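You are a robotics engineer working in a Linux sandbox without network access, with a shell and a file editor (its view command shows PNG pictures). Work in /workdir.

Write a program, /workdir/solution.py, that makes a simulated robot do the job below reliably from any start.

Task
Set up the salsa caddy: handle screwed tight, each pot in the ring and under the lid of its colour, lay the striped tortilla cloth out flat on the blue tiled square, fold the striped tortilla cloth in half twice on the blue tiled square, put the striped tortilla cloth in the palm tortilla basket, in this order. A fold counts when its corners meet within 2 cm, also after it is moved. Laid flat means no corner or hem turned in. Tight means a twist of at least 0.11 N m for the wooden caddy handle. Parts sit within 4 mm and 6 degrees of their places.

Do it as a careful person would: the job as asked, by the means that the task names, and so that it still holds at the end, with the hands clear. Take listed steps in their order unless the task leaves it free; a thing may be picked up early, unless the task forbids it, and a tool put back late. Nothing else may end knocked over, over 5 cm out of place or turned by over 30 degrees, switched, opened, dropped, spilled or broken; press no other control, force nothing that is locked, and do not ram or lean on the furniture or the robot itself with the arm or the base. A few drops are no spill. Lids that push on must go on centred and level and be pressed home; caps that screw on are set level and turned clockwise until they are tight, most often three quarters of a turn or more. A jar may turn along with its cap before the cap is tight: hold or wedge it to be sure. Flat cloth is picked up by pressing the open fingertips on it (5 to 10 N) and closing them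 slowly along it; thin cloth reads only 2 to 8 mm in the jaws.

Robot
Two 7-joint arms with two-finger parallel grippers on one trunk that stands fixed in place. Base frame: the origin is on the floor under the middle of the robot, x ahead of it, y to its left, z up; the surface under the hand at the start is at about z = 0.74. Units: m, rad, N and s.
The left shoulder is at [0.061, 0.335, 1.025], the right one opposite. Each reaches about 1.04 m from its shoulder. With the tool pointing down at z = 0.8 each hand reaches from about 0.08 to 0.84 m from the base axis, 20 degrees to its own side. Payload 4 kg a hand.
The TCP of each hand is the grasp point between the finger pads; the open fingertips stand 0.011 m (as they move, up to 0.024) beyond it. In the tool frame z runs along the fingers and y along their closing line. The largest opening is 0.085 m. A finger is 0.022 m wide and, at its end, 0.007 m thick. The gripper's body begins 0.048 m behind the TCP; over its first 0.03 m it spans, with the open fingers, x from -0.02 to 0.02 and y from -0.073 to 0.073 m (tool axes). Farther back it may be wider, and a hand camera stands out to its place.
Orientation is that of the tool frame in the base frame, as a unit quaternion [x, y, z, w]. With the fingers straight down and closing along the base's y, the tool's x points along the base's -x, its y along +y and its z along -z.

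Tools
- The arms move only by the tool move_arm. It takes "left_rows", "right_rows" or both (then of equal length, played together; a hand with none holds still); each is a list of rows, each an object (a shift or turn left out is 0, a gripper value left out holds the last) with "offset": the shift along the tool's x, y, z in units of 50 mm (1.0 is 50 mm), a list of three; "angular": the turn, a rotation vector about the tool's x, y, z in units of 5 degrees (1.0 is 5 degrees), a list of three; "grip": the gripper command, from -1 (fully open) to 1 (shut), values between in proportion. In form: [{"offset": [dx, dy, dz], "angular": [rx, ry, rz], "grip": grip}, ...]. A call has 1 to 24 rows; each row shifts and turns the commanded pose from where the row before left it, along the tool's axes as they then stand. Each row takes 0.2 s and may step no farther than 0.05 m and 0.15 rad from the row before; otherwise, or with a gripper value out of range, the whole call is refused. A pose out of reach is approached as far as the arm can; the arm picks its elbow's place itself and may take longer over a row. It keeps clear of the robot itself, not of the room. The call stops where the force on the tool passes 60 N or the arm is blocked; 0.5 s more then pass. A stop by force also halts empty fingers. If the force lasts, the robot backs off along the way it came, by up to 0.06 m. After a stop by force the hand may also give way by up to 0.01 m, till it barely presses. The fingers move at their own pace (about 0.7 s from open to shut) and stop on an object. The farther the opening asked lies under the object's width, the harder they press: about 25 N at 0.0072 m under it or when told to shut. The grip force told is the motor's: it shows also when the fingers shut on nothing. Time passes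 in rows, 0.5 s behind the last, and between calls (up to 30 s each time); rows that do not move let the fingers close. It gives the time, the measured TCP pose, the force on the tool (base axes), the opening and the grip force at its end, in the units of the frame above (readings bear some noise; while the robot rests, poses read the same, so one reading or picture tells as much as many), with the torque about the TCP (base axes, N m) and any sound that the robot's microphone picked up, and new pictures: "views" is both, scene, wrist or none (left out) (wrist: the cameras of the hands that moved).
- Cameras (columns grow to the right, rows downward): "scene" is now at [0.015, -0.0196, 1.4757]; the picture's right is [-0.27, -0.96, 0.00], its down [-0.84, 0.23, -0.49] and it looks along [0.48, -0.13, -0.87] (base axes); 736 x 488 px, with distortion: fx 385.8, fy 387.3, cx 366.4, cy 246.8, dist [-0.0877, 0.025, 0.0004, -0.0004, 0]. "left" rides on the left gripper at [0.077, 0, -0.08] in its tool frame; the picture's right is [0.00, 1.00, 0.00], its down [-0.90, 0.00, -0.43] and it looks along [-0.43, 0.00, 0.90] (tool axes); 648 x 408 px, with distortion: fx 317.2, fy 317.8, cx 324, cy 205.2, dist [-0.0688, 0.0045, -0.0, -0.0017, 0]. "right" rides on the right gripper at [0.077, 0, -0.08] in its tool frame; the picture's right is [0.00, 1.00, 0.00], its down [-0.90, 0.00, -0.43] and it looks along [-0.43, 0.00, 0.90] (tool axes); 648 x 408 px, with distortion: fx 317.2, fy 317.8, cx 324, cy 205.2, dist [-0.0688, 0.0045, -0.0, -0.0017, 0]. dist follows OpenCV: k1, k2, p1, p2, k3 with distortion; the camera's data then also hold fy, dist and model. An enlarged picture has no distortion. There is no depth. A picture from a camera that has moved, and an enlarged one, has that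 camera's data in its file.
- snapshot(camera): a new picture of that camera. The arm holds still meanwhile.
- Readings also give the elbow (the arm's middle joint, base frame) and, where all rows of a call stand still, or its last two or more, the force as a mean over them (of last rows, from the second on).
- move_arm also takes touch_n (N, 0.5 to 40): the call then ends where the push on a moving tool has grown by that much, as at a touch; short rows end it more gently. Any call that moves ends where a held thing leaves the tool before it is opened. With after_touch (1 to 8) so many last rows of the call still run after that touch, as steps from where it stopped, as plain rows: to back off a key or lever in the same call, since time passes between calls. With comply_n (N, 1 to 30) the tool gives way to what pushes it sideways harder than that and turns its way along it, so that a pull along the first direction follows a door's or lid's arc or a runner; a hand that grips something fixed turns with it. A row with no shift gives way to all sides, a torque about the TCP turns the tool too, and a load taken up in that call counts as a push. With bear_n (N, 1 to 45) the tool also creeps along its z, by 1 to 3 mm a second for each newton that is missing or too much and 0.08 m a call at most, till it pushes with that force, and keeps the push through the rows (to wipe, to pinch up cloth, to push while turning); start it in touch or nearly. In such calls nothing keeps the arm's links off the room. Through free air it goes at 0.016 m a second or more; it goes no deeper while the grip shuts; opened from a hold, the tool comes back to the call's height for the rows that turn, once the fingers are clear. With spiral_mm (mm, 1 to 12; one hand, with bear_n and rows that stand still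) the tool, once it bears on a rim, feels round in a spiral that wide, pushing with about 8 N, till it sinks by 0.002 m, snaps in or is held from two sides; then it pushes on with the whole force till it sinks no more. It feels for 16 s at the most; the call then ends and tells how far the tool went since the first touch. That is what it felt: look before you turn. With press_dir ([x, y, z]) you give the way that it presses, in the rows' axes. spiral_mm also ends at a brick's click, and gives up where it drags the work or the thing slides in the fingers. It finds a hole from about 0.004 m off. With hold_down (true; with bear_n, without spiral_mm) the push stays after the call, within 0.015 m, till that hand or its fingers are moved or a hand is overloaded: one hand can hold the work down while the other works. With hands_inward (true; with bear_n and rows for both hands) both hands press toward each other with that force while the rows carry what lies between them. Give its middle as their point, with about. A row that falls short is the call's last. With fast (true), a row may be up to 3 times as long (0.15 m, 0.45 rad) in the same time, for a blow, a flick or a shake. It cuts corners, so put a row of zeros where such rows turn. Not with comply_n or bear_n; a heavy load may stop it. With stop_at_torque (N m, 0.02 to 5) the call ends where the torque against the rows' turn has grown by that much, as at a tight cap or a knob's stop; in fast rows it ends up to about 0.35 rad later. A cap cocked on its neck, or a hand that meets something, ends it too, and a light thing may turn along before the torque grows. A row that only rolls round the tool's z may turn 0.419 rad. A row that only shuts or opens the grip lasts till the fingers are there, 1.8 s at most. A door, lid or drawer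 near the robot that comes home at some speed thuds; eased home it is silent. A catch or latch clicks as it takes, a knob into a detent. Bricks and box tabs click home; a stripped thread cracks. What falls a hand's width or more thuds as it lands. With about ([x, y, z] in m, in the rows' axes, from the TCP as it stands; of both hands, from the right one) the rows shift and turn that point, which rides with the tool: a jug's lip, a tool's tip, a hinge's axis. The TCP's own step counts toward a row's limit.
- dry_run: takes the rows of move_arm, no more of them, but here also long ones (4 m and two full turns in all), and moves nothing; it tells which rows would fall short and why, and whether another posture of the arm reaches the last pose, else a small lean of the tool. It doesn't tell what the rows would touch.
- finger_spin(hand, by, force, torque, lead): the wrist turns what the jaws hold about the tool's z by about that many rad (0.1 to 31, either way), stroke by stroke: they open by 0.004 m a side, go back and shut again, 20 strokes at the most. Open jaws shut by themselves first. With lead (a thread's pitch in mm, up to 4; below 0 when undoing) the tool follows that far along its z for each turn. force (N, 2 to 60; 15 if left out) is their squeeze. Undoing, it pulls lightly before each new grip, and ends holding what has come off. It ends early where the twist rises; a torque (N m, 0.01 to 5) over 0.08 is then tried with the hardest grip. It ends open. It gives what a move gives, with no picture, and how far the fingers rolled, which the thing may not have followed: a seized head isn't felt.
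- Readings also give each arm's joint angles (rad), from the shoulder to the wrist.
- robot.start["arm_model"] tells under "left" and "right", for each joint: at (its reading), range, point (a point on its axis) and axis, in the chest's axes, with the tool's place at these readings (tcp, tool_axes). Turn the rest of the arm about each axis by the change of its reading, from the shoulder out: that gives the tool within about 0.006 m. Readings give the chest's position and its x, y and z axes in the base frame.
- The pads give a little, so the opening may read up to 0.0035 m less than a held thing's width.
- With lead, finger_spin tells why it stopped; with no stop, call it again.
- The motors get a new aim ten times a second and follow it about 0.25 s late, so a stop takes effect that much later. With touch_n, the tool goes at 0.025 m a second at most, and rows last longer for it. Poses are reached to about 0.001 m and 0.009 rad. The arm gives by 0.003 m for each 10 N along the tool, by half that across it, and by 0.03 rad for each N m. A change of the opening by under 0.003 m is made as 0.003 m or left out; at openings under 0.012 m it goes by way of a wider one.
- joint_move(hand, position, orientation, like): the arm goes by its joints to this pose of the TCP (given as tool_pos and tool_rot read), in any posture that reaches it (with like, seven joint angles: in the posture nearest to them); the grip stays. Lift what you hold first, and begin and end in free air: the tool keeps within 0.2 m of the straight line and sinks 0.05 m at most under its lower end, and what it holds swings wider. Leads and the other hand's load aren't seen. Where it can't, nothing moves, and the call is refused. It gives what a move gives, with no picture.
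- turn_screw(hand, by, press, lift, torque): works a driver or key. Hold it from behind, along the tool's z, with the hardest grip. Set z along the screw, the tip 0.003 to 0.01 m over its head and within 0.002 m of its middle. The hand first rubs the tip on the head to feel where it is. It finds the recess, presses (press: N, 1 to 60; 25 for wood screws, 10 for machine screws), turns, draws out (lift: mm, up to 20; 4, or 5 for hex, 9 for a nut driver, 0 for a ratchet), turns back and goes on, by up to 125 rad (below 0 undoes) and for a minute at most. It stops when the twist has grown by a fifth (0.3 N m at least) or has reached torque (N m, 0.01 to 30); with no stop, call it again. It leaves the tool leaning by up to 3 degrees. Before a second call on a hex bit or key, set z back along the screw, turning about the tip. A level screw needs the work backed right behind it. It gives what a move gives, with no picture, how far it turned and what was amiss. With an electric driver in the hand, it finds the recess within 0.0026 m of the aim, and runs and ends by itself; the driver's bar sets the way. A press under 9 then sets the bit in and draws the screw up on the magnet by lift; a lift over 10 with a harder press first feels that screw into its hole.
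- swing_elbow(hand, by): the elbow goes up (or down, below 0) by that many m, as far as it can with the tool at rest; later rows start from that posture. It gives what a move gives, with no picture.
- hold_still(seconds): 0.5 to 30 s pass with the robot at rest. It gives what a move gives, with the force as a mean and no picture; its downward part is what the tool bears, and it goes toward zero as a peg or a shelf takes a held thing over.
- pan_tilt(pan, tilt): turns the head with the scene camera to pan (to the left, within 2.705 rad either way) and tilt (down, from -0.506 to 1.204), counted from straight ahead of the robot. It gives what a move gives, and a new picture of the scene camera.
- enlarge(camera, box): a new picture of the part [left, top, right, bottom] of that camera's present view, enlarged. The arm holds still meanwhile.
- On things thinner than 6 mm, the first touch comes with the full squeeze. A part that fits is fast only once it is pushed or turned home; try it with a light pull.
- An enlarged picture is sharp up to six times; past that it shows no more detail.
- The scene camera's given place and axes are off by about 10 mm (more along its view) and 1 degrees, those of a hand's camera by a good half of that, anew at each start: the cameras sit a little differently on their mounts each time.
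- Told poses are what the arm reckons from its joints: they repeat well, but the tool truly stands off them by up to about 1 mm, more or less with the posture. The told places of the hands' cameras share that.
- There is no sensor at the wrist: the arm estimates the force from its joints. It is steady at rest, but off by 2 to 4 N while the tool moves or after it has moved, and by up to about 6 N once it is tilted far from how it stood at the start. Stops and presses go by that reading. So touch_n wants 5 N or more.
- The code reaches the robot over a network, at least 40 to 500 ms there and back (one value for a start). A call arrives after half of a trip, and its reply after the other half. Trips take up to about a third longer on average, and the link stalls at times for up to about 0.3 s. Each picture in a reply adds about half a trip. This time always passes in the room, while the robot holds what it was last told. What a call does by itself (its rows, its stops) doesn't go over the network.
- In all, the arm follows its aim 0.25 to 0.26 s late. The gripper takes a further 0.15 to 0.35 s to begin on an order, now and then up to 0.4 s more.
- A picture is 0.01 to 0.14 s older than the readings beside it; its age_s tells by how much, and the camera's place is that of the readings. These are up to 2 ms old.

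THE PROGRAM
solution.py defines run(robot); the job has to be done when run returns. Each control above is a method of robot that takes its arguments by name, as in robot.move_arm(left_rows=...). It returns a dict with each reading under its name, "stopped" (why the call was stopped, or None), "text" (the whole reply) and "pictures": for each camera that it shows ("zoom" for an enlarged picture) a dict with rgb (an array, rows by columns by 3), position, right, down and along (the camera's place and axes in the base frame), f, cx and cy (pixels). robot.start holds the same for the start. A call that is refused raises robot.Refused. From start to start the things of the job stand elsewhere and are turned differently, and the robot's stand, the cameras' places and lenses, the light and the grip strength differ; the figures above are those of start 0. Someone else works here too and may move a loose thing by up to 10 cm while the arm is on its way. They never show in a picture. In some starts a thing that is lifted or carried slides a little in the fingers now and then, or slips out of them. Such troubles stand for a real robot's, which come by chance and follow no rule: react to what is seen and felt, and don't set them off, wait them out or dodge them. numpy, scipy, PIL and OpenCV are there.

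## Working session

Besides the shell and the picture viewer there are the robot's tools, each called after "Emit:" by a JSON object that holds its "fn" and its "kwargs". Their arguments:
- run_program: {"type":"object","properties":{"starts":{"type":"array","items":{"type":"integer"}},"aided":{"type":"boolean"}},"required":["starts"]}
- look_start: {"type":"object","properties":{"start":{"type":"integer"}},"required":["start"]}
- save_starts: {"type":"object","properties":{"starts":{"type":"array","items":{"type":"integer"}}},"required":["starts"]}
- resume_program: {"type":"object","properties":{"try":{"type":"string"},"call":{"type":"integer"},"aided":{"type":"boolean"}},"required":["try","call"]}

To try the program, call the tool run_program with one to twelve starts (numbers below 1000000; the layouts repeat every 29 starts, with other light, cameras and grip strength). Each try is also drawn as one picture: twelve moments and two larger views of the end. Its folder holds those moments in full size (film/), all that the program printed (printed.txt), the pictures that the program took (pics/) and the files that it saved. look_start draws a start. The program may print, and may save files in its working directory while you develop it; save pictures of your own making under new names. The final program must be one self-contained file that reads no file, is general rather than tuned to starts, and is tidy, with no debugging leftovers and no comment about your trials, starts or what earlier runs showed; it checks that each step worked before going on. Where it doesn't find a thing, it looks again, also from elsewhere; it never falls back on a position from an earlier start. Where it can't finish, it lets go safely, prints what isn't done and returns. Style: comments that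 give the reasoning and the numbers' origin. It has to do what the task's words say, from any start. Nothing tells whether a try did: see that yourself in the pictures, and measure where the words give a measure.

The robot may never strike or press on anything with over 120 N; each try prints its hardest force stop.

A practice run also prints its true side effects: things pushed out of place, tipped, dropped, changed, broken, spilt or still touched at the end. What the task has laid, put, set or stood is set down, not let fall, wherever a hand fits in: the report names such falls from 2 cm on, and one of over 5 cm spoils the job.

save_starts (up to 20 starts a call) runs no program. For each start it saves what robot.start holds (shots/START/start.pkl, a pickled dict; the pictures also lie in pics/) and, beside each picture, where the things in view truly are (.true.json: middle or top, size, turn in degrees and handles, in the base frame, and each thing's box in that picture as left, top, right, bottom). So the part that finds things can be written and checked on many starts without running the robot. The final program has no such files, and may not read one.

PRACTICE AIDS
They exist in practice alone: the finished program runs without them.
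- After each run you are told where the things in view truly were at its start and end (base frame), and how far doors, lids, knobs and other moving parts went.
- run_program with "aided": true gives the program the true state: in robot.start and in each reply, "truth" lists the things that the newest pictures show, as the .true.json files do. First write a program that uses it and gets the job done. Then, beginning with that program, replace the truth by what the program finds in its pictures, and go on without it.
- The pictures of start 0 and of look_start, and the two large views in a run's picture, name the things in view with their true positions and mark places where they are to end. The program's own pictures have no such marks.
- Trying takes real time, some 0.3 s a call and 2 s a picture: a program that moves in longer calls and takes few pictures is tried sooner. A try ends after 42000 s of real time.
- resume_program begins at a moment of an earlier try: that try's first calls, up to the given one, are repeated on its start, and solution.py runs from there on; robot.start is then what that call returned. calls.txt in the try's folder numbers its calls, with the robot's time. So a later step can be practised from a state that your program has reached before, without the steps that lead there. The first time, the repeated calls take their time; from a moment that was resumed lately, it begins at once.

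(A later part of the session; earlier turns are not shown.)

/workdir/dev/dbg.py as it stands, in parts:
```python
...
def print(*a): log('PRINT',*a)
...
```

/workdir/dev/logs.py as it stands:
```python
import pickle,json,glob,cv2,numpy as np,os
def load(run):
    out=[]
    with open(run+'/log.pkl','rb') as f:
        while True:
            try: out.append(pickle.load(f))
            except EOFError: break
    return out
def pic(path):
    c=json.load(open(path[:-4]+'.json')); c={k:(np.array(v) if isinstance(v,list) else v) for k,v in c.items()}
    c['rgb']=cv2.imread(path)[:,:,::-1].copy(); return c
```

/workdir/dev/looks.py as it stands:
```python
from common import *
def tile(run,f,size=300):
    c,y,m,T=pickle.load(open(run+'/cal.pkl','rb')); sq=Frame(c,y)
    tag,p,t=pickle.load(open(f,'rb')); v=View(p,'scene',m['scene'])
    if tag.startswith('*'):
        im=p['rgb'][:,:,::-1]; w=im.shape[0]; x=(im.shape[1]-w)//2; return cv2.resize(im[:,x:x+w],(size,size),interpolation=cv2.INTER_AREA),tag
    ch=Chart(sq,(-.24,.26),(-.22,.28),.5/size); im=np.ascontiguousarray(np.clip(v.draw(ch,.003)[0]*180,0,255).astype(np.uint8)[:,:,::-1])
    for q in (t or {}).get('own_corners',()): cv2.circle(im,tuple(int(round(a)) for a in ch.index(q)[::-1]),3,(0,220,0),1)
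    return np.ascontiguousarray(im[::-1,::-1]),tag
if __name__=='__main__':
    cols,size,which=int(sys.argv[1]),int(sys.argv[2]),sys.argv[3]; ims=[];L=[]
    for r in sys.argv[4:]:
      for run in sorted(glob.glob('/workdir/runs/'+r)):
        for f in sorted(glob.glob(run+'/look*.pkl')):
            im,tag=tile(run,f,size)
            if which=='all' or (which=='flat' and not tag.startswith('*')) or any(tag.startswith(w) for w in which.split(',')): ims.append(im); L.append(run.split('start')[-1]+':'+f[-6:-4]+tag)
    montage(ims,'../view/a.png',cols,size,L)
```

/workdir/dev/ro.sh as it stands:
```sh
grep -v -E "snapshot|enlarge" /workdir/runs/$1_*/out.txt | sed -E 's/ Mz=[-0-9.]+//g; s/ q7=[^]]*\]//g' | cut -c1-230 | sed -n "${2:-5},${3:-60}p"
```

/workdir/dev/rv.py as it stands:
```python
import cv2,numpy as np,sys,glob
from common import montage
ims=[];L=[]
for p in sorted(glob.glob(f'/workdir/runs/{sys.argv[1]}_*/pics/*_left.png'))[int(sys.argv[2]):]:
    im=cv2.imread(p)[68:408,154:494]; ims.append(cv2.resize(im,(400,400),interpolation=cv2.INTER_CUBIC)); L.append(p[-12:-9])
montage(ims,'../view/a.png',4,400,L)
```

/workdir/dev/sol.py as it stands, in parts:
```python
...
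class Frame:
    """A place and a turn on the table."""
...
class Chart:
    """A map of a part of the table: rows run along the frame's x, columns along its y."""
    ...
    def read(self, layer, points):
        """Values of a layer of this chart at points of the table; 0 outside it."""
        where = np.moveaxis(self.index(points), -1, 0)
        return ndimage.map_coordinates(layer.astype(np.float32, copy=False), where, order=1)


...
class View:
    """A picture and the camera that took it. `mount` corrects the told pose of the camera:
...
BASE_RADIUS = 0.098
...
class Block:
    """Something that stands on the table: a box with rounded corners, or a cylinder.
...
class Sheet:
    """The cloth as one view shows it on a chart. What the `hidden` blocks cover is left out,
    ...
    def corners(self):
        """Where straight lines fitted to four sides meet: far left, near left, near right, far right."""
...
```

Emit:
{"fn": "resume_program", "kwargs": {"try": "097_start130", "call": 120, "aided": true}}

```text
start 130: the program ran to its end; ended at 318 s after 32 calls; force stops 0; side effects: none; picture: runs/099_start130/film.png
truly, at the start (base frame, m): stone caddy base middle [0.559, -0.22, 0.756], turned -84.0 degrees; red salsa pot middle [0.363, -0.186, 0.769], turned 141.0 degrees; red pot lid middle [0.283, -0.288, 0.763], turned -88.0 degrees; green salsa pot middle [0.275, -0.47, 0.769], turned 65.0 degrees; green pot lid middle [0.285, -0.366, 0.763], turned -88.0 degrees; white cream pot middle [0.365, -0.363, 0.769], turned -88.0 degrees; white pot lid middle [0.28, -0.21, 0.763], turned -88.0 degrees; wooden caddy handle middle [0.357, -0.442, 0.81], turned -88.0 degrees; striped tortilla cloth middle [0.605, 0.383, 0.756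], its own corners [[0.729, 0.35, 0.766], [0.675, 0.429, 0.743], [0.564, 0.349, 0.747], [0.629, 0.351, 0.747]], 24% lying open; blue tiled square top [0.415, 0.03, 0.74], turned 90.0 degrees; tortilla basket top [0.34, 0.361, 0.745], turned -88.0 degrees; palm tortilla basket middle [0.34, 0.361, 0.76], turned -88.0 degrees; caddy leaflet middle [0.821, -0.075, 0.873], turned -90.0 degrees; purple prep board middle [0.324, -0.322, 0.744], turned -88.0 degrees
truly, at the end (base frame, m): stone caddy base middle [0.559, -0.22, 0.756], turned -84.0 degrees; red salsa pot middle [0.363, -0.186, 0.769], turned 141.0 degrees; red pot lid middle [0.283, -0.288, 0.763], turned -88.0 degrees; green salsa pot middle [0.275, -0.47, 0.769], turned 65.0 degrees; green pot lid middle [0.285, -0.366, 0.763], turned -88.0 degrees; white cream pot middle [0.365, -0.363, 0.769], turned -88.0 degrees; white pot lid middle [0.28, -0.21, 0.763], turned -88.0 degrees; wooden caddy handle middle [0.357, -0.442, 0.81], turned -88.0 degrees; striped tortilla cloth middle [0.395, 0.049, 0.743], its own corners [[0.321, 0.12, 0.741], [0.322, 0.111, 0.745], [0.323, 0.113, 0.751], [0.339, 0.128, 0.741]], 27% lying open; blue tiled square top [0.415, 0.03, 0.74], turned 90.0 degrees; tortilla basket top [0.34, 0.361, 0.745], turned -88.0 degrees; palm tortilla basket middle [0.34, 0.361, 0.76], turned -88.0 degrees; purple prep board middle [0.324, -0.322, 0.744], turned -88.0 degrees
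```

```bash
cd /workdir/dev; sh ro.sh 099; python3 rv.py 099 0
```

```text
NOTE look 1 open 0.50 sides [300. 144. 291. 148.] blunt [7. 5. 2. 1.] 0.51 [[120, 86, 1], [-161, -10, 1], [-168, -15, 6], [108, 88, 2]]
NOTE pair [0.4127 0.0027 0.3386 0.1159 0.004  0.    ] (0, 0) 0.0144
  #7 move_arm t=277.4 real=18  l[24] p=[0.393, 0.0629, 0.7671] F=[1.4, -1.2, -0.9] o=0.0435 g=0.1 r[24] p=[0.4333, -0.0561, 0.7661] F=[-0.1, -0.5, -0.3] o=0.0435 g=0.1  
  #8 move_arm t=278.8 real=26 {'bear_n': 8} l[4] p=[0.3942, 0.0617, 0.7642] F=[-0.5, 1.1, 8.8] o=0.0439 g=1.5 r[4] p=[0.4338, -0.055, 0.7639] F=[-1.1, -3.9, 8.5] o=0.0445 g=1.6  
PEEK [[120, 87, 1], [-160, -10, 1], [-167, -15, 6], [108, 89, 2]]
  #10 move_arm t=280.6 real=38 {'bear_n': 8} l[2] p=[0.3949, 0.0617, 0.7654] F=[0.4, -0.2, 7.7] o=0.036 g=1.5 r[2] p=[0.4354, -0.0541, 0.7653] F=[-0.2, -2.4, 9.7] o=0.036 g=1.4  
NOTE jaws 36.0/2 36.0/1
PEEK [[117, 88, 1], [-155, -9, 1], [-162, -15, 6], [105, 89, 2]]
  #12 move_arm t=282.5 real=54 {'bear_n': 8} l[2] p=[0.3952, 0.0614, 0.7663] F=[0.5, 0.5, 8.2] o=0.0275 g=0.9 r[2] p=[0.4358, -0.0537, 0.7658] F=[2.1, 0.0, 7.4] o=0.0275 g=1.3  
NOTE jaws 27.5/1 27.5/1
PEEK [[113, 87, 1], [-151, -9, 1], [-158, -15, 6], [102, 88, 2]]
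  #14 move_arm t=284.7 real=75 {'bear_n': 8} l[2] p=[0.3956, 0.0619, 0.7667] F=[0.2, 0.2, 7.8] o=0.0201 g=0.3 r[2] p=[0.4353, -0.0538, 0.7662] F=[0.2, 0.8, 9.1] o=0.019 g=0.9  
NOTE jaws 20.1/0 19.0/1
PEEK [[110, 86, 1], [-150, -10, 1], [-154, -12, 7], [99, 86, 2]]
  #16 move_arm t=286.5 real=94 {'bear_n': 8} l[2] p=[0.3957, 0.0615, 0.7671] F=[0.2, 0.6, 7.8] o=0.0116 g=2.8 r[2] p=[0.435, -0.0538, 0.7664] F=[-1.2, 0.4, 9.5] o=0.0116 g=1.2  
NOTE jaws 11.6/3 11.6/1
PEEK [[104, 84, 1], [-146, -9, 1], [-150, -9, 7], [92, 84, 2]]
  #18 move_arm t=287.5 real=103  l[1] p=[0.395, 0.0618, 0.7669] F=[1.4, -1.2, 3.1] o=0.0116 g=2.5 r[1] p=[0.4348, -0.0539, 0.7665] F=[-0.4, 1.2, 5.7] o=0.0116 g=0.2  
NOTE jaws 11.6/2 11.6/0
PEEK [[103, 85, 1], [-147, -9, 1], [-150, -10, 7], [91, 85, 2]]
  #20 move_arm t=293.5 real=170  l[2] p=[0.3937, 0.0615, 0.7667] F=[0.1, -1.3, 5.1] o=0.0037 g=9.4 r[2] p=[0.4341, -0.0543, 0.7663] F=[-0.8, 2.3, 4.4] o=0.0031 g=7.6  
NOTE jaws 3.7/9 3.1/8
PEEK [[99, 85, 1], [-146, -7, 1], [-149, -7, 7], [84, 86, 2]]
  #22 move_arm t=299.4 real=231  l[24] p=[0.1782, 0.1068, 0.9345] F=[1.0, -3.0, -1.2] o=0.0037 g=8.6 r[24] p=[0.1774, -0.0173, 0.9349] F=[0.9, 0.7, -2.3] o=0.0031 g=6.6  
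  #23 move_arm t=300.6 real=242  l[3] p=[0.1786, 0.1068, 0.9344] F=[0.9, -3.0, -1.0] o=0.0037 g=9.1 r[3] p=[0.1779, -0.0173, 0.9348] F=[1.2, 0.7, -1.9] o=0.0031 g=6.8  
NOTE lifted [0.0037, 0.0031]
NOTE jaws 3.7/9 3.1/7
PEEK [[-238, 86, 35], [-255, 79, 40], [-264, 81, 43], [-238, 96, 56]]
  #25 move_arm t=306.3 real=301  l[24] p=[0.368, 0.1064, 0.7782] F=[-0.4, -2.8, -0.7] o=0.0037 g=9.1 r[24] p=[0.3678, -0.017, 0.7792] F=[-1.7, 1.9, -0.3] o=0.0031 g=7.0  
  #26 move_arm t=308.9 real=328  l[10] p=[0.4633, 0.1056, 0.7727] F=[-1.3, -2.6, 1.5] o=0.0037 g=9.8 r[10] p=[0.4635, -0.0166, 0.7735] F=[-0.8, 2.2, -1.2] o=0.0031 g=7.2  
NOTE jaws 3.7/10 3.1/7
  #27 move_arm t=310.8 real=340  l[4] p=[0.4629, 0.1055, 0.7725] F=[-0.9, 0.5, 1.3] o=0.0224 g=0.0 r[4] p=[0.4632, -0.0167, 0.7734] F=[-0.9, 0.2, -1.1] o=0.0224 g=0.0  
  #28 move_arm t=311.6 real=344  l[1] p=[0.4638, 0.1068, 0.7869] F=[-0.4, -1.6, 0.4] o=0.0224 g=0.0 r[1] p=[0.4636, -0.0166, 0.7874] F=[-1.1, -0.2, 0.4] o=0.0224 g=0.1  
  #29 move_arm t=313.8 real=348  l[7] p=[0.4641, 0.1068, 0.922] F=[0.5, 0.1, 2.0] o=0.0405 g=0.0 r[7] p=[0.4653, -0.0169, 0.9217] F=[-0.8, -0.9, -0.9] o=0.0405 g=0.0  
  #30 move_arm t=314.8 real=349  l[2] p=[0.464, 0.1756, 0.9611] F=[-0.1, -1.2, 0.7] o=0.0405 g=0.0 r[2] p=[0.4639, -0.0859, 0.962] F=[1.2, 0.5, 0.0] o=0.0405 g=0.1  
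NOTE act F2
  #31 move_arm t=318.2 real=353  l[13] p=[0.4605, 0.3975, 1.051] F=[0.5, 1.0, 1.6] o=0.0405 g=0.0 r[13] p=[0.4604, -0.3618, 1.0498] F=[-1.9, -0.8, -0.3] o=0.0401 g=0.0  
NOTE look 2 open 0.26 sides [156. 156. 148. 144.] blunt [ 3. 11.  8.  2.] 0.27 [[-94, 90, 1], [-93, 81, 5], [-92, 83, 11], [-76, 98, 1]]
NOTE act END 24
```

View /workdir/view/a.png

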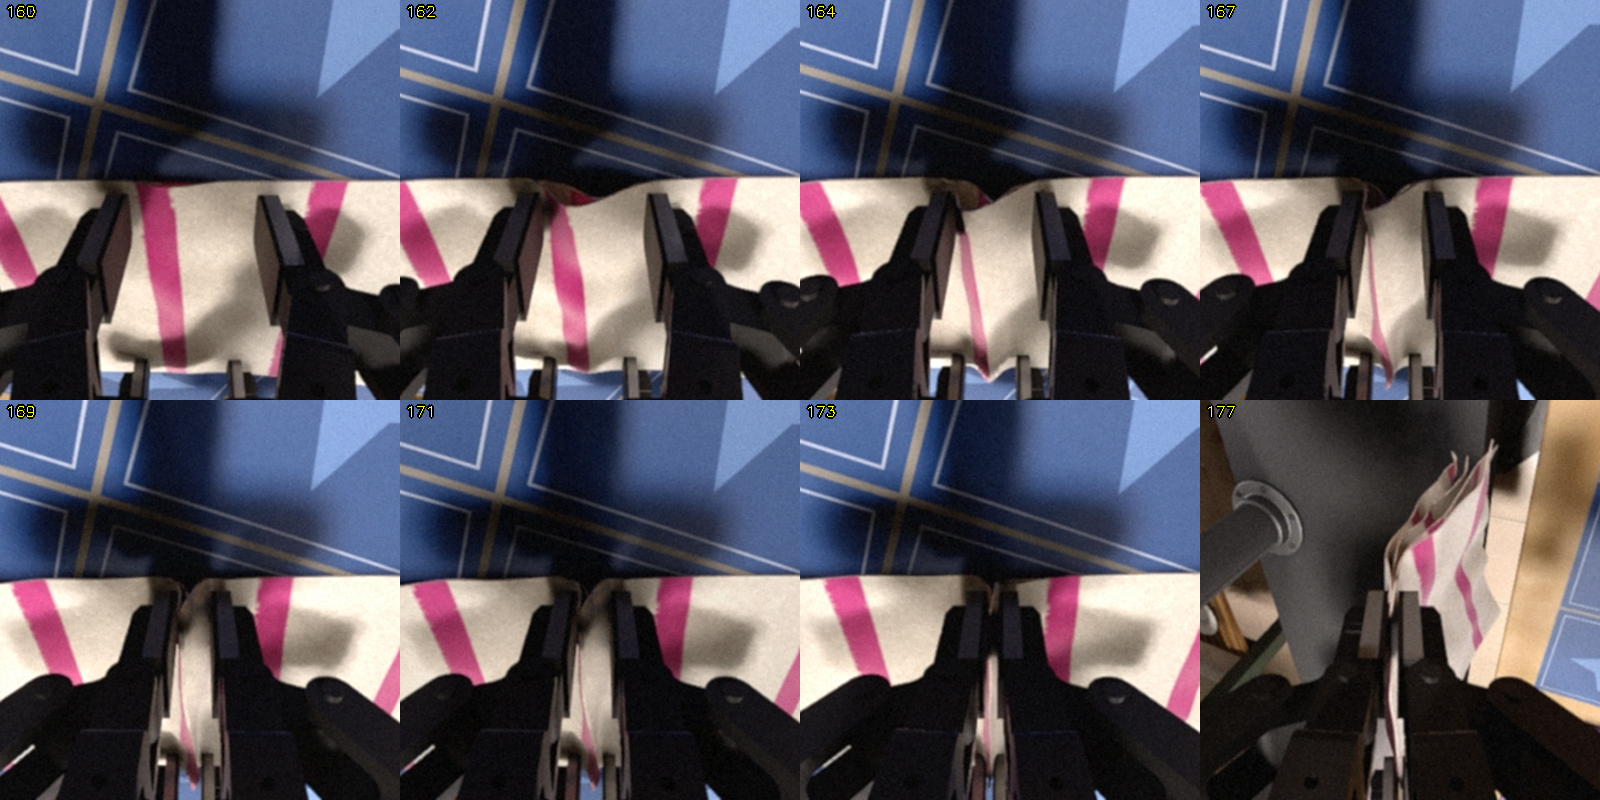

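```bash
cd /workdir/dev; cat > f1.py <<'E'
"""fold 1: offset of the near half's corners from the far half's, along the strip (to the hands' left) and across (toward the fold)"""
import sys,glob,re,numpy as np
for r in sys.argv[1:]:
  A=[]
  for run in sorted(glob.glob('/workdir/runs/'+r)):
    last=None
    try: F=open(run+'/out.txt')
    except Exception: continue
    for l in F:
        if l.startswith('NOTE look'):
            m=re.search(r'([\d.]+) (\[\[.*\]\])',l)
            if not m: continue
            o,c=float(m.group(1)),np.array(eval(m.group(2)),float)
            if last is not None and last[0]>.93 and .44<o<.56:
                k=c[[np.argmax(last[1][:,:2]@d) for d in ((1,1),(-1,1),(-1,-1),(1,-1))]]
                if np.linalg.norm(k[0]-k[1])<60:
                    u=(k[0]+k[1]-k[2]-k[3])[:2]; u/=np.linalg.norm(u); v=np.array([u[1],-u[0]])
                    e=[(k[1]-k[0])[:2]@u,(k[2]-k[3])[:2]@u,(k[1]-k[0])[:2]@v,(k[2]-k[3])[:2]@v]; A.append(e)
                    print(run[14:].replace('_start',':'),'dir %3.0f along %3.0f %3.0f across %3.0f %3.0f'%(np.degrees(np.arctan2(u[1],u[0])),*e))
            last=o,c
E
python3 f1.py '07*' '08*' '09*' | head -70; for d in src_077 src_083 src_086; do echo == $d; sed -n '/def fold_first/,/def put_away/p' $d/60_cloth.py; done
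```

```text
087:130 dir  91 along  -9  -6 across  -0   2
088:130 dir  91 along -10  -7 across   1   1
091:130 dir  91 along  -8  -6 across   1   2
092:130 dir  21 along  -8  -7 across  -3   2
093:186 dir  21 along  -2  -2 across  -3   2
093:187 dir  21 along  -9  -4 across  -1   2
093:189 dir  21 along  -6   1 across   1   0
093:191 dir  22 along  -3  -2 across  -0   0
093:192 dir  24 along   7  16 across   2 -15
093:192 dir  23 along   6   6 across  -2  -6
093:193 dir  23 along  -5  -7 across  -2   2
093:194 dir  20 along -10  -9 across  -4   0
093:195 dir  24 along  -3   4 across  -3  25
093:196 dir  21 along -11  -5 across  -1   1
093:197 dir  21 along   3   0 across   4   0
095:130 dir  21 along -12  -7 across  -5   2
096:130 dir  21 along  -6  -6 across  -0  -0
097:130 dir  20 along -11  -8 across  -6   2
== src_077
    def fold_first(self, sheet):
        """A pinch holds the cloth doubled, so a hem that is carried over comes down turned in.
        Instead the cloth is pinched on the line of the fold: its halves then hang side by side,
        and are laid down together."""
        far, near = sheet.corners[[0, 3]].mean(axis=0), sheet.corners[[1, 2]].mean(axis=0)
        inset = 0.028 * unit(near - far)
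        self.carry_doubled(station(far + inset, near - inset), Frame(self.spot.centre, self.spot.yaw - np.pi / 2), LAY_HALF)

    def fold_second(self, sheet):
        """The left side is the open one, where both layers must be well in the pinch."""
        left, right = sheet.corners[[0, 1]].mean(axis=0), sheet.corners[[2, 3]].mean(axis=0)
        across = unit(right - left)
        self.carry_doubled(station(left + 0.028 * across, right - 0.016 * across), self.spot, LAY_QUARTER, 0.06, 16)

    def put_away(self, sheet):
== src_083
    def fold_first(self, sheet):
        """A pinch holds the cloth doubled, so a hem that is carried over comes down turned in.
        Instead the cloth is pinched on the line of the fold: its halves then hang side by side,
        and are laid down together."""
        far, near = sheet.corners[[0, 3]].mean(axis=0), sheet.corners[[1, 2]].mean(axis=0)
        line = Frame(near, heading(far - near))
        # The upper layer comes down a few millimetres long, and creeps at the second fold: aim off for both.
        start = station(*line.world([(dist(far, near) - 0.024, 0.006), (0.024, 0.001)]))
        self.carry_doubled(start, Frame(self.spot.centre, self.spot.yaw - np.pi / 2), LAY_HALF)

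    def fold_second(self, sheet):
        """The left side is the open one. The lower layer gets into the pinch there only if that is
        far in, and pressed hard. The upper half comes down 9 mm long, so the pinch is 4.5 mm nearer."""
        left, right = sheet.corners[[0, 1]].mean(axis=0), sheet.corners[[2, 3]].mean(axis=0)
        line = Frame(right, heading(left - right))
        start = station(*line.world([(dist(left, right) - 0.04, 0.0045), (0.016, 0.0045)]))
        self.carry_doubled(start, self.spot, LAY_QUARTER, 16)

    def put_away(self, sheet):
== src_086
    def fold_first(self, sheet):
        """A pinch holds the cloth doubled, so a hem that is carried over comes down turned in.
        Instead the cloth is pinched on the line of the fold: its halves then hang side by side,
        and are laid down together."""
        far, near = sheet.corners[[0, 3]].mean(axis=0), sheet.corners[[1, 2]].mean(axis=0)
        start = station(far + 0.026 * unit(near - far), near + 0.026 * unit(far - near))
        self.carry_doubled(start, Frame(self.spot.centre, self.spot.yaw - np.pi / 2), LAY_HALF)

    def fold_second(self, sheet):
        """The left side is the open one. The lower layer gets into the pinch there only if that is
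        far in, and pressed hard."""
        left, right = sheet.corners[[0, 1]].mean(axis=0), sheet.corners[[2, 3]].mean(axis=0)
        start = station(left + 0.036 * unit(right - left), right + 0.016 * unit(left - right))
        self.carry_doubled(start, self.spot, LAY_QUARTER, 16, least=DOUBLE)

    def put_away(self, sheet):
```

```bash
cd /workdir/dev; python3 - <<'E'
s=open('f1.py').read()
s=s.replace("""print(run[14:]""","""q=last[1][[np.argmax(last[1][:,:2]@d) for d in ((1,1),(-1,1),(-1,-1),(1,-1))]][:,:2]; N=np.linalg.norm
                    print('sides',np.round(N(q-np.roll(q,-1,0),axis=1)),'diag %.0f %.0f shear %3.0f'%(N(q[0]-q[2]),N(q[1]-q[3]),(N(q[1]-q[3])-N(q[0]-q[2]))/1.414),run[14:]""")
open('f1.py','w').write(s)
E
python3 f1.py '09*'; grep -h "own_corners" -m1 -r /workdir/shots/0/pics/*scene*.true.json | head -c 300; python3 - <<'E'
import json,glob
for x in json.load(open(glob.glob('/workdir/shots/0/**/*scene*.true.json',recursive=True)[0])):
    if 'cloth' in str(x): print(x)
E
```

```text
sides [292. 297. 287. 291.] diag 417 409 shear  -6 091:130 dir  91 along  -8  -6 across   1   2
sides [292. 297. 287. 291.] diag 417 409 shear  -6 092:130 dir  21 along  -8  -7 across  -3   2
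sides [283. 295. 291. 293.] diag 412 410 shear  -1 093:186 dir  21 along  -2  -2 across  -3   2
sides [297. 294. 293. 290.] diag 420 410 shear  -7 093:187 dir  21 along  -9  -4 across  -1   2
sides [290. 285. 294. 290.] diag 411 409 shear  -2 093:189 dir  21 along  -6   1 across   1   0
sides [293. 295. 294. 292.] diag 417 413 shear  -3 093:191 dir  22 along  -3  -2 across  -0   0
sides [291. 289. 294. 297.] diag 413 415 shear   2 093:192 dir  24 along   7  16 across   2 -15
sides [293. 298. 286. 292.] diag 411 416 shear   4 093:192 dir  23 along   6   6 across  -2  -6
sides [281. 296. 289. 282.] diag 402 410 shear   5 093:193 dir  23 along  -5  -7 across  -2   2
sides [278. 296. 291. 292.] diag 414 405 shear  -7 093:194 dir  20 along -10  -9 across  -4   0
sides [289. 294. 289. 295.] diag 405 421 shear  11 093:195 dir  24 along  -3   4 across  -3  25
sides [294. 282. 294. 293.] diag 419 403 shear -11 093:196 dir  21 along -11  -5 across  -1   1
sides [282. 295. 291. 288.] diag 407 411 shear   3 093:197 dir  21 along   3   0 across   4   0
sides [292. 297. 287. 291.] diag 417 409 shear  -6 095:130 dir  21 along -12  -7 across  -5   2
sides [292. 297. 287. 291.] diag 417 409 shear  -6 096:130 dir  21 along  -6  -6 across  -0  -0
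sides [292. 297. 287. 291.] diag 417 409 shear  -6 097:130 dir  20 along -11  -8 across  -6   2
{"time_s": 0.0, "things": [{"name": "stone caddy base", "centre": [0.563, -0.408, 0.756], "size": [0.196, 0.196, 0.032], "yaw": 4.0, "tilt": 0, "foot_top_z": [0.74, 0.772], "box": [418, 142, 499, 209]}, {"name": "red salsa pot", "centre": [0.414, -0.244, 0.761], "size": [0.057, 0.056, 0.042], "yaw":
```

```bash
cd /workdir/dev; cat common.py | head -40; cat lk.py | head -40; cat t_mock.py zm.py z7.py | head -90
```

```text
import sys,time; sys.path.insert(0,'/workdir/dev')
import build; exec(build.source())
from logs import *
from montage import montage
np.set_printoptions(precision=3,suppress=True,linewidth=200)
def camname(p):
    c=p.split('_')[-1][:-4]; return 'scene' if c=='zoom' else c
def survey(run):
    c,y,m,T=pickle.load(open(run+'/cal.pkl','rb'))
    P=sorted(glob.glob(run+'/pics/*.png'))[3:]
    return Frame(c,y),[View(pic(p),camname(p),m[camname(p)]) for p in P],T
def bgr(a): return np.ascontiguousarray(np.clip(a*180,0,255).astype(np.uint8)[::-1,::-1,::-1])
SURVEYS=sorted(glob.glob('/workdir/runs/006_*'))
def crop(v,p,r,curves=(),size=240,layer=None):
    c=v.project(np.array([p]))[0]; w=r*v.focal[0]/np.linalg.norm(p-v.pos); s=size/2/w
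    M=np.array([[s,0,size/2-s*c[0]],[0,s,size/2-s*c[1]]])
    src=v.picture['rgb'][:,:,::-1] if layer is None else np.dstack([np.clip(layer*300,0,255).astype(np.uint8)]*3)
    im=cv2.warpAffine(np.ascontiguousarray(src),M,(size,size),flags=cv2.INTER_CUBIC)
    for P,col in curves:
        for q in v.project(P)@M[:,:2].T+M[:,2]: cv2.circle(im,tuple(int(round(a)) for a in q),1,col,-1)
    return im
def views_of(run,mounts=None):
    if mounts is None: mounts=pickle.load(open(run+'/cal.pkl','rb'))[2]
    P=sorted(glob.glob(run+'/pics/*.png'),key=lambda p:int(p.split('/')[-1].split('_')[0]))[3:]
    V=[]
    for p in P:
        v=View(pic(p),camname(p),mounts[camname(p)]); v.name=p.split('/')[-1][:-4]; V.append(v)
    return V
NOTES=[]
def note(*a): NOTES.append(a)
def truth0(s):
    T={}
    for f in glob.glob(f'/workdir/shots/{s}/pics/*.true.json'):
        j=json.load(open(f)); j=j if isinstance(j,list) else j.get('things',j)
        for t in j: T[t['name']]=t
    return T
"""lk.py COLS SIZE RUNPREFIX start:look,look ..."""
from looks import *
import re
def pinches(run):
    out={};k=0;last=''
    for l in open(run+'/out.txt'):
        if l.startswith('NOTE look'): k=int(l.split()[2])
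        if l.startswith('  #'): last=l
        if l.startswith('NOTE pinch'): out.setdefault(k,[]).extend((eval(p),float(o)) for p,o in re.findall(r'p=(\[.*?\]).*? o=([-\d.e]+)',last))
    return out
cols,size=int(sys.argv[1]),int(sys.argv[2]); ims=[];L=[]
for a in sys.argv[4:]:
    s,ks=a.split(':'); run=f'/workdir/runs/{sys.argv[3]}_start{s}' if sys.argv[3]!='-' else glob.glob(f'/workdir/runs/{s}*')[0]; P=pinches(run)
    c,y,m,T=pickle.load(open(run+'/cal.pkl','rb')); sq=Frame(c,y)
    if '-' in ks: ks=','.join(map(str,range(int(ks.split('-')[0]),int(ks.split('-')[1])+1)))
    for k in ks.split(','):
        if not os.path.exists(f'{run}/look{int(k):02d}.pkl'): continue
        tag,p,t=pickle.load(open(f'{run}/look{int(k):02d}.pkl','rb'))
        if tag=='*': ims.append(tile(run,f'{run}/look{int(k):02d}.pkl',size)[0]); L.append(f'{s}:{k}'); continue
        v=View(p,'scene',m['scene']); ch=Chart(sq,(-.19,.19),(-.19,.19),.38/size)
        im=np.ascontiguousarray(np.clip(v.draw(ch,.003)[0]*170,0,255).astype(np.uint8)[:size,:size,::-1][::-1,::-1])
        px=lambda q:tuple(size-1-int(round(a)) for a in ch.index(q)[::-1])
        for i,q in enumerate(t['own_corners'] if t else ()):
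            col=(0,160,0) if q[2]<.7425 else (255,0,0); cv2.circle(im,px(q),2,col,1); cv2.putText(im,'ABCD'[i],px(q),0,.45,col,1)
        for q,o in P.get(int(k),()): cv2.drawMarker(im,px(q),(0,0,0),cv2.MARKER_CROSS,10,1)
        ims.append(im); L.append(f"{s}:{k} {t['lies_open'] if t else ''} "+' '.join('%.1f'%(o*1e3) for q,o in P.get(int(k),())))
montage(ims,'../view/a.png',cols,size,L)
import sys,os,time; sys.path.insert(0,'/workdir/dev'); import mock
os.makedirs('/tmp/m',exist_ok=True); os.chdir('/tmp/m'); open('out.txt','w').close()
exec(open('/workdir/solution.py').read())
class M(mock.Mock):
    def pan_tilt(s,**k): return s.snapshot('scene')
    def enlarge(s,**k):
        if sys._getframe(4).f_code.co_name=='look': s.i+=1
        tag,p,t=s.looks[min(s.i,len(s.looks))-1]; return dict(s.st,pictures={'zoom':p},truth=[t])
    def joint_move(s,hand,position,orientation,like): s.st[hand+'_tool_pos']=position; s.st[hand+'_tool_rot']=orientation; s.yaw[hand]=np.pi; s.st[hand+'_joint angles']=like; return dict(s.st)
m=M('/workdir/runs/'+sys.argv[1],eval(sys.argv[2]))
B=m.cal[3]['palm tortilla basket']
find_basket=lambda v,n:Block(Frame(B['centre'],wrap(np.radians(B['yaw']),np.pi/2)),.21,.025,.04,True)
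def find_workplace(rig): rig.mounts=m.cal[2]; return Frame(*m.cal[:2])
t=time.time(); run(m); _b.print(time.time()-t)
_b.print(''.join(l[:200].rstrip()+'\n' for l in open('out.txt') if not l.startswith('  #')))
ClothJob.lies_with=lambda s,a,b,shrunk=0: True
ClothJob.stretch=lambda s,a,b: False
def run(robot):
    rig=Rig(robot)
    try:
        sq=persist(find_workplace,rig); keep('cal',(sq.centre,sq.yaw,rig.mounts,TRUTH))
        c=ClothJob(rig,sq,np.array(TRUTH['stone caddy base']['centre'][:2]))
        c.do(); log('NOTE DONE')
    except Exception: log(_tb.format_exc())
    o=own(); log('END',TRUTH['striped tortilla cloth'],np.linalg.norm(o[:,None]-o,axis=2).max())
```

```bash
cd /workdir/dev; cat > t_diag.py <<'E'
from looks import *
N=np.linalg.norm; R=[]
for run in sorted(glob.glob('/workdir/runs/093*')+glob.glob('/workdir/runs/079*')):
    c,y,m,T=pickle.load(open(run+'/cal.pkl','rb')); sq=Frame(c,y)
    bes=[Block(Frame(T['stone caddy base']['centre']), 2 * r, r, h) for r, h in ((BASE_RADIUS, 0.065), (0.073, 0.085), (0.015, 0.143))]
    for f in sorted(glob.glob(run+'/look*.pkl')):
        tag,p,t=pickle.load(open(f,'rb'))
        if tag=='*' or t['lies_open']<.94: continue
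        s=Sheet(View(p,'scene',m['scene']),Chart(sq, (-0.21, 0.25), (-0.25, 0.3), 0.0015),bes)
        k=np.array(t['own_corners'])[:,:2]; k=k[N(s.corners[:,None]-k,axis=2).argmin(axis=1)]
        d=lambda q:1e3*N(q[:2]-q[2:],axis=1); sd=lambda q:1e3*N(q-np.roll(q,-1,0),axis=1)
        print(run[14:],f[-6:-4],'diag true',d(k).round(),'fit',d(s.corners).round(),'ends',d(s.ends).round(),'sides true',sd(k).round(),'ends',(sd(s.ends)-sd(k)).round(),'blunt',(s.blunt*1e3).round())
E
python3 t_diag.py | sed 's/\. / /g; s/\.\]/]/g'
```

```text
079_start174 11 diag true [394 414] fit [387 418] ends [382 408] sides true [292 291 270 291] ends [ -9 -15   3  -6] blunt [4 6 2 4]
079_start174 12 diag true [403 415] fit [401 416] ends [395 409] sides true [290 289 286 292] ends [-8 -7  1 -5] blunt [3 5 3 3]
079_start175 08 diag true [407 413] fit [400 404] ends [393 403] sides true [283 288 291 297] ends [  5 -14  -6 -18] blunt [5 1 3 2]
079_start175 10 diag true [417 406] fit [413 404] ends [407 398] sides true [294 290 285 295] ends [-8 -4 -5 -8] blunt [1 3 5 2]
079_start175 11 diag true [419 410] fit [413 407] ends [408 403] sides true [290 294 293 296] ends [-7 -6 -6 -7] blunt [1 3 5 1]
079_start175 22 diag true [397 383] fit [414 402] ends [396 380] sides true [294 282 247 281] ends [-11   1  18 -13] blunt [ 4  1 15 22]
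079_start176 08 diag true [410 336] fit [409 399] ends [399 359] sides true [280 280 242 261] ends [-0 -2  3 11] blunt [ 4 11  5 32]
079_start176 09 diag true [410 336] fit [409 399] ends [400 357] sides true [280 280 242 261] ends [-1 -2  5  7] blunt [ 4 12  5 32]
079_start176 11 diag true [413 337] fit [414 397] ends [404 350] sides true [273 281 260 255] ends [ 0 -1  2  1] blunt [ 5 12  5 35]
079_start176 12 diag true [413 337] fit [414 396] ends [404 350] sides true [273 281 260 255] ends [ 0 -2  2  1] blunt [ 6 12  5 34]
079_start178 06 diag true [396 409] fit [398 408] ends [388 401] sides true [287 275 284 294] ends [ -5  -4  -3 -10] blunt [5 4 5 3]
079_start178 07 diag true [405 415] fit [405 410] ends [397 407] sides true [288 292 286 294] ends [ -4  -4  -2 -13] blunt [3 4 5 0]
079_start178 08 diag true [407 419] fit [407 411] ends [398 408] sides true [291 290 289 298] ends [ -5  -5  -4 -13] blunt [4 3 5 0]
079_start178 15 diag true [412 400] fit [413 404] ends [404 399] sides true [290 290 281 288] ends [-4 -7 -5  2] blunt [6 4 4 1]
079_start178 16 diag true [416 409] fit [415 408] ends [407 402] sides true [289 293 296 288] ends [-6 -5 -9 -2] blunt [5 3 3 4]
079_start179 08 diag true [409 414] fit [407 415] ends [401 407] sides true [289 289 293 293] ends [-5 -7 -3 -8] blunt [5 4 2 4]
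079_start179 20 diag true [410 404] fit [412 410] ends [406 403] sides true [287 293 280 291] ends [  1 -10   3  -2] blunt [4 7 2 1]
079_start179 21 diag true [414 407] fit [409 408] ends [406 406] sides true [287 291 288 295] ends [-3 -8  1 -3] blunt [3 2 1 0]
079_start180 04 diag true [407 409] fit [409 405] ends [399 398] sides true [294 289 281 289] ends [-7 -4 -9 -5] blunt [8 3 3 4]
079_start180 05 diag true [410 417] fit [408 411] ends [402 406] sides true [293 291 296 289] ends [ -7  -5 -13  -2] blunt [5 2 1 2]
079_start180 15 diag true [409 409] fit [410 405] ends [403 398] sides true [276 295 289 296] ends [ -1 -11  -5  -8] blunt [5 6 3 2]
079_start180 16 diag true [412 411] fit [409 407] ends [405 402] sides true [286 291 289 298] ends [-4 -9 -4 -5] blunt [3 3 1 3]
079_start181 05 diag true [413 403] fit [417 403] ends [402 397] sides true [285 293 286 290] ends [-1 -7 -7 -9] blunt [9 2 6 4]
079_start181 06 diag true [414 409] fit [415 410] ends [404 404] sides true [283 294 294 294] ends [ -2  -8  -3 -10] blunt [7 3 4 4]
079_start181 07 diag true [414 412] fit [415 409] ends [406 404] sides true [286 298 294 291] ends [-3 -7 -7 -7] blunt [6 3 4 2]
079_start181 13 diag true [411 400] fit [413 396] ends [404 390] sides true [281 288 283 294] ends [-6 -9 -1 -8] blunt [6 2 3 5]
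079_start181 14 diag true [416 410] fit [414 407] ends [408 401] sides true [296 295 282 295] ends [-7 -8 -2 -8] blunt [4 2 2 4]
079_start181 17 diag true [410 408] fit [409 411] ends [400 406] sides true [292 287 289 290] ends [-7 -3 -5 -3] blunt [5 2 4 4]
079_start182 07 diag true [371 406] fit [402 410] ends [379 399] sides true [273 264 272 290] ends [-5  0  8 -0] blunt [ 1  4 22  7]
079_start182 08 diag true [376 413] fit [400 418] ends [385 410] sides true [289 268 271 289] ends [-5  7  7 -2] blunt [ 2  3 14  4]
079_start182 09 diag true [384 417] fit [406 414] ends [392 410] sides true [287 275 279 292] ends [-6  2  9 -3] blunt [ 2  3 13  1]
079_start182 11 diag true [388 414] fit [405 414] ends [392 407] sides true [286 276 281 292] ends [-5  1  4 -5] blunt [ 2  5 11  2]
079_start182 12 diag true [392 416] fit [410 414] ends [395 409] sides true [291 275 282 296] ends [-5 -2  4 -3] blunt [ 5  5 10  1]
079_start182 13 diag true [392 419] fit [411 416] ends [396 412] sides true [292 281 280 295] ends [-4 -0  5 -5] blunt [ 2  3 13  1]
079_start182 14 diag true [372 417] fit [393 418] ends [379 412] sides true [286 275 265 293] ends [-5 -6 11  1] blunt [ 1  5 14  2]
079_start182 15 diag true [376 420] fit [399 419] ends [381 415] sides true [295 279 264 290] ends [-7 -6 12 -0] blunt [ 3  5 16  0]
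079_start182 16 diag true [418 381] fit [413 403] ends [408 386] sides true [272 269 296 296] ends [-5  8 -7 -5] blunt [ 2 13  4  4]
079_start182 17 diag true [421 386] fit [417 404] ends [413 390] sides true [283 271 293 296] ends [-4  7 -5 -4] blunt [ 1 11  2  3]
079_start182 18 diag true [421 390] fit [417 409] ends [414 394] sides true [282 279 293 295] ends [-2  6 -6 -4] blunt [ 0 11  3  3]
079_start182 19 diag true [416 373] fit [415 391] ends [407 377] sides true [263 274 293 290] ends [ 0  1 -5 -5] blunt [ 1 10  6  3]
079_start182 20 diag true [421 383] fit [418 401] ends [413 386] sides true [269 279 297 294] ends [ 3 -1 -5 -6] blunt [ 1 13  4  3]
079_start182 22 diag true [420 390] fit [417 405] ends [414 392] sides true [281 276 294 296] ends [-2  5 -5 -5] blunt [ 2 11  1  3]
079_start183 09 diag true [409 407] fit [404 412] ends [400 398] sides true [292 276 293 293] ends [ -4  -2 -11  -9] blunt [ 1  3  3 11]
079_start183 10 diag true [415 412] fit [410 414] ends [407 402] sides true [291 295 294 290] ends [-3 -6 -9 -8] blunt [1 3 2 9]
079_start183 20 diag true [405 406] fit [402 409] ends [395 404] sides true [295 292 274 286] ends [-5 -7 -3 -3] blunt [2 4 5 1]
079_start183 21 diag true [410 407] fit [406 408] ends [401 406] sides true [291 296 285 283] ends [-5 -6 -1 -3] blunt [1 2 5 1]
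079_start183 22 diag true [413 410] fit [408 409] ends [404 407] sides true [292 295 286 291] ends [-7 -7 -2 -2] blunt [2 3 3 0]
079_start184 09 diag true [411 410] fit [405 408] ends [395 404] sides true [287 292 287 295] ends [ -4 -12  -8  -6] blunt [5 3 6 2]
079_start184 10 diag true [414 413] fit [410 410] ends [405 406] sides true [287 297 293 293] ends [-2 -9 -4 -8] blunt [3 1 3 2]
079_start184 18 diag true [399 405] fit [402 399] ends [388 399] sides true [278 277 287 295] ends [ -4  -4 -11  -4] blunt [ 5  3 10  2]
079_start184 19 diag true [405 413] fit [407 409] ends [393 408] sides true [293 283 289 291] ends [-10   1 -13  -2] blunt [8 1 7 1]
079_start184 20 diag true [414 409] fit [407 406] ends [406 400] sides true [291 290 288 296] ends [ -3  -9  -2 -12] blunt [2 1 0 5]
079_start184 21 diag true [417 411] fit [412 409] ends [409 401] sides true [293 295 290 293] ends [ -2  -7  -3 -13] blunt [3 1 0 8]
079_start185 09 diag true [362 402] fit [402 402] ends [376 394] sides true [272 268 262 278] ends [-3  2  5  2] blunt [17  5  9  3]
079_start185 10 diag true [370 407] fit [408 406] ends [381 398] sides true [269 268 279 284] ends [-2  3  3 -2] blunt [14  5 12  4]
079_start185 11 diag true [373 414] fit [410 408] ends [385 405] sides true [282 277 275 280] ends [ 2  1  4 -3] blunt [14  1 11  2]
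079_start185 12 diag true [374 414] fit [410 407] ends [386 405] sides true [281 273 279 284] ends [-1  1  3 -1] blunt [14  1 11  1]
079_start185 14 diag true [371 401] fit [407 401] ends [385 395] sides true [268 270 276 278] ends [ 2 -1  3  7] blunt [10  4 12  2]
079_start185 15 diag true [373 413] fit [408 407] ends [385 405] sides true [277 279 279 278] ends [-1 -1  2  5] blunt [ 9  0 13  1]
079_start185 16 diag true [368 412] fit [405 408] ends [381 405] sides true [273 279 275 277] ends [-0 -4  5  6] blunt [ 8  1 16  2]
079_start185 20 diag true [362 414] fit [388 412] ends [371 405] sides true [271 273 276 280] ends [ 1  1 -5  3] blunt [9 4 8 3]
079_start185 21 diag true [366 415] fit [391 414] ends [375 408] sides true [281 273 274 279] ends [ 1  3 -6  4] blunt [9 3 7 3]
079_start185 22 diag true [368 416] fit [398 413] ends [380 410] sides true [278 280 275 278] ends [ 1  2 -1  3] blunt [ 9  2 10  2]
093_start186 05 diag true [407 397] fit [404 401] ends [397 394] sides true [288 292 267 290] ends [ -2 -10   1  -8] blunt [7 5 0 3]
093_start186 06 diag true [411 411] fit [404 412] ends [399 405] sides true [283 295 291 293] ends [ -2 -10  -3 -10] blunt [4 3 2 4]
093_start187 08 diag true [400 417] fit [397 420] ends [392 411] sides true [282 295 291 287] ends [  0  -3  -4 -13] blunt [5 4 1 6]
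093_start187 09 diag true [400 401] fit [401 402] ends [391 396] sides true [262 289 294 288] ends [-4 -3 -6 -5] blunt [5 4 6 3]
093_start187 10 diag true [420 410] fit [418 406] ends [412 405] sides true [297 294 293 290] ends [-7 -5 -5 -1] blunt [2 2 4 2]
093_start189 06 diag true [411 409] fit [414 408] ends [407 400] sides true [290 285 294 290] ends [-4 -4 -6 -4] blunt [4 4 3 5]
093_start191 05 diag true [412 398] fit [407 403] ends [401 387] sides true [283 275 294 294] ends [ -6 -11 -10  -5] blunt [ 5 11  1  4]
093_start191 06 diag true [417 413] fit [411 413] ends [406 406] sides true [293 295 294 292] ends [-7 -8 -6 -5] blunt [3 4 2 2]
093_start191 13 diag true [408 412] fit [405 415] ends [400 406] sides true [288 287 290 294] ends [-3 -7 -5 -5] blunt [3 4 3 5]
093_start191 14 diag true [411 415] fit [406 415] ends [401 410] sides true [289 297 289 293] ends [ -2 -10  -4  -5] blunt [3 2 2 4]
093_start192 09 diag true [407 416] fit [407 414] ends [399 405] sides true [293 286 287 297] ends [-7 -4 -7 -7] blunt [2 6 7 3]
093_start192 10 diag true [412 416] fit [409 414] ends [403 407] sides true [291 289 294 297] ends [-7 -6 -6 -6] blunt [3 3 3 3]
093_start192 13 diag true [410 417] fit [405 417] ends [400 407] sides true [293 298 286 292] ends [-7 -8 -3 -9] blunt [4 5 1 6]
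093_start192 18 diag true [408 414] fit [409 412] ends [398 409] sides true [294 288 286 294] ends [ -8 -11   0  -3] blunt [5 3 7 1]
093_start192 19 diag true [411 417] fit [409 414] ends [401 412] sides true [295 296 288 292] ends [-9 -7 -2 -3] blunt [4 3 4 1]
093_start193 06 diag true [401 406] fit [409 409] ends [405 397] sides true [279 286 291 284] ends [ 7 -6 -8  0] blunt [2 4 3 8]
093_start193 07 diag true [402 410] fit [411 411] ends [407 402] sides true [281 296 289 282] ends [ 8 -6 -7  0] blunt [1 4 3 5]
093_start194 08 diag true [405 396] fit [408 402] ends [393 390] sides true [259 292 291 292] ends [ -1  -8  -4 -13] blunt [10  9  5  3]
093_start194 10 diag true [414 404] fit [412 405] ends [401 397] sides true [278 296 291 292] ends [ -3  -7  -4 -14] blunt [7 5 4 3]
093_start195 08 diag true [396 413] fit [393 417] ends [388 412] sides true [294 293 268 290] ends [-5 -9  2 -0] blunt [0 6 5 1]
093_start195 09 diag true [405 420] fit [401 416] ends [398 410] sides true [289 294 289 295] ends [-5 -7 -5 -7] blunt [1 4 4 3]
093_start196 07 diag true [413 393] fit [418 396] ends [406 390] sides true [295 279 283 282] ends [-9  2 -7  0] blunt [5 4 7 2]
093_start196 08 diag true [419 403] fit [422 403] ends [415 400] sides true [294 282 294 293] ends [-8  1 -3  0] blunt [2 3 5 1]
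093_start197 07 diag true [407 411] fit [403 412] ends [397 403] sides true [282 295 291 288] ends [ -6 -11  -2  -4] blunt [5 5 1 4]
```

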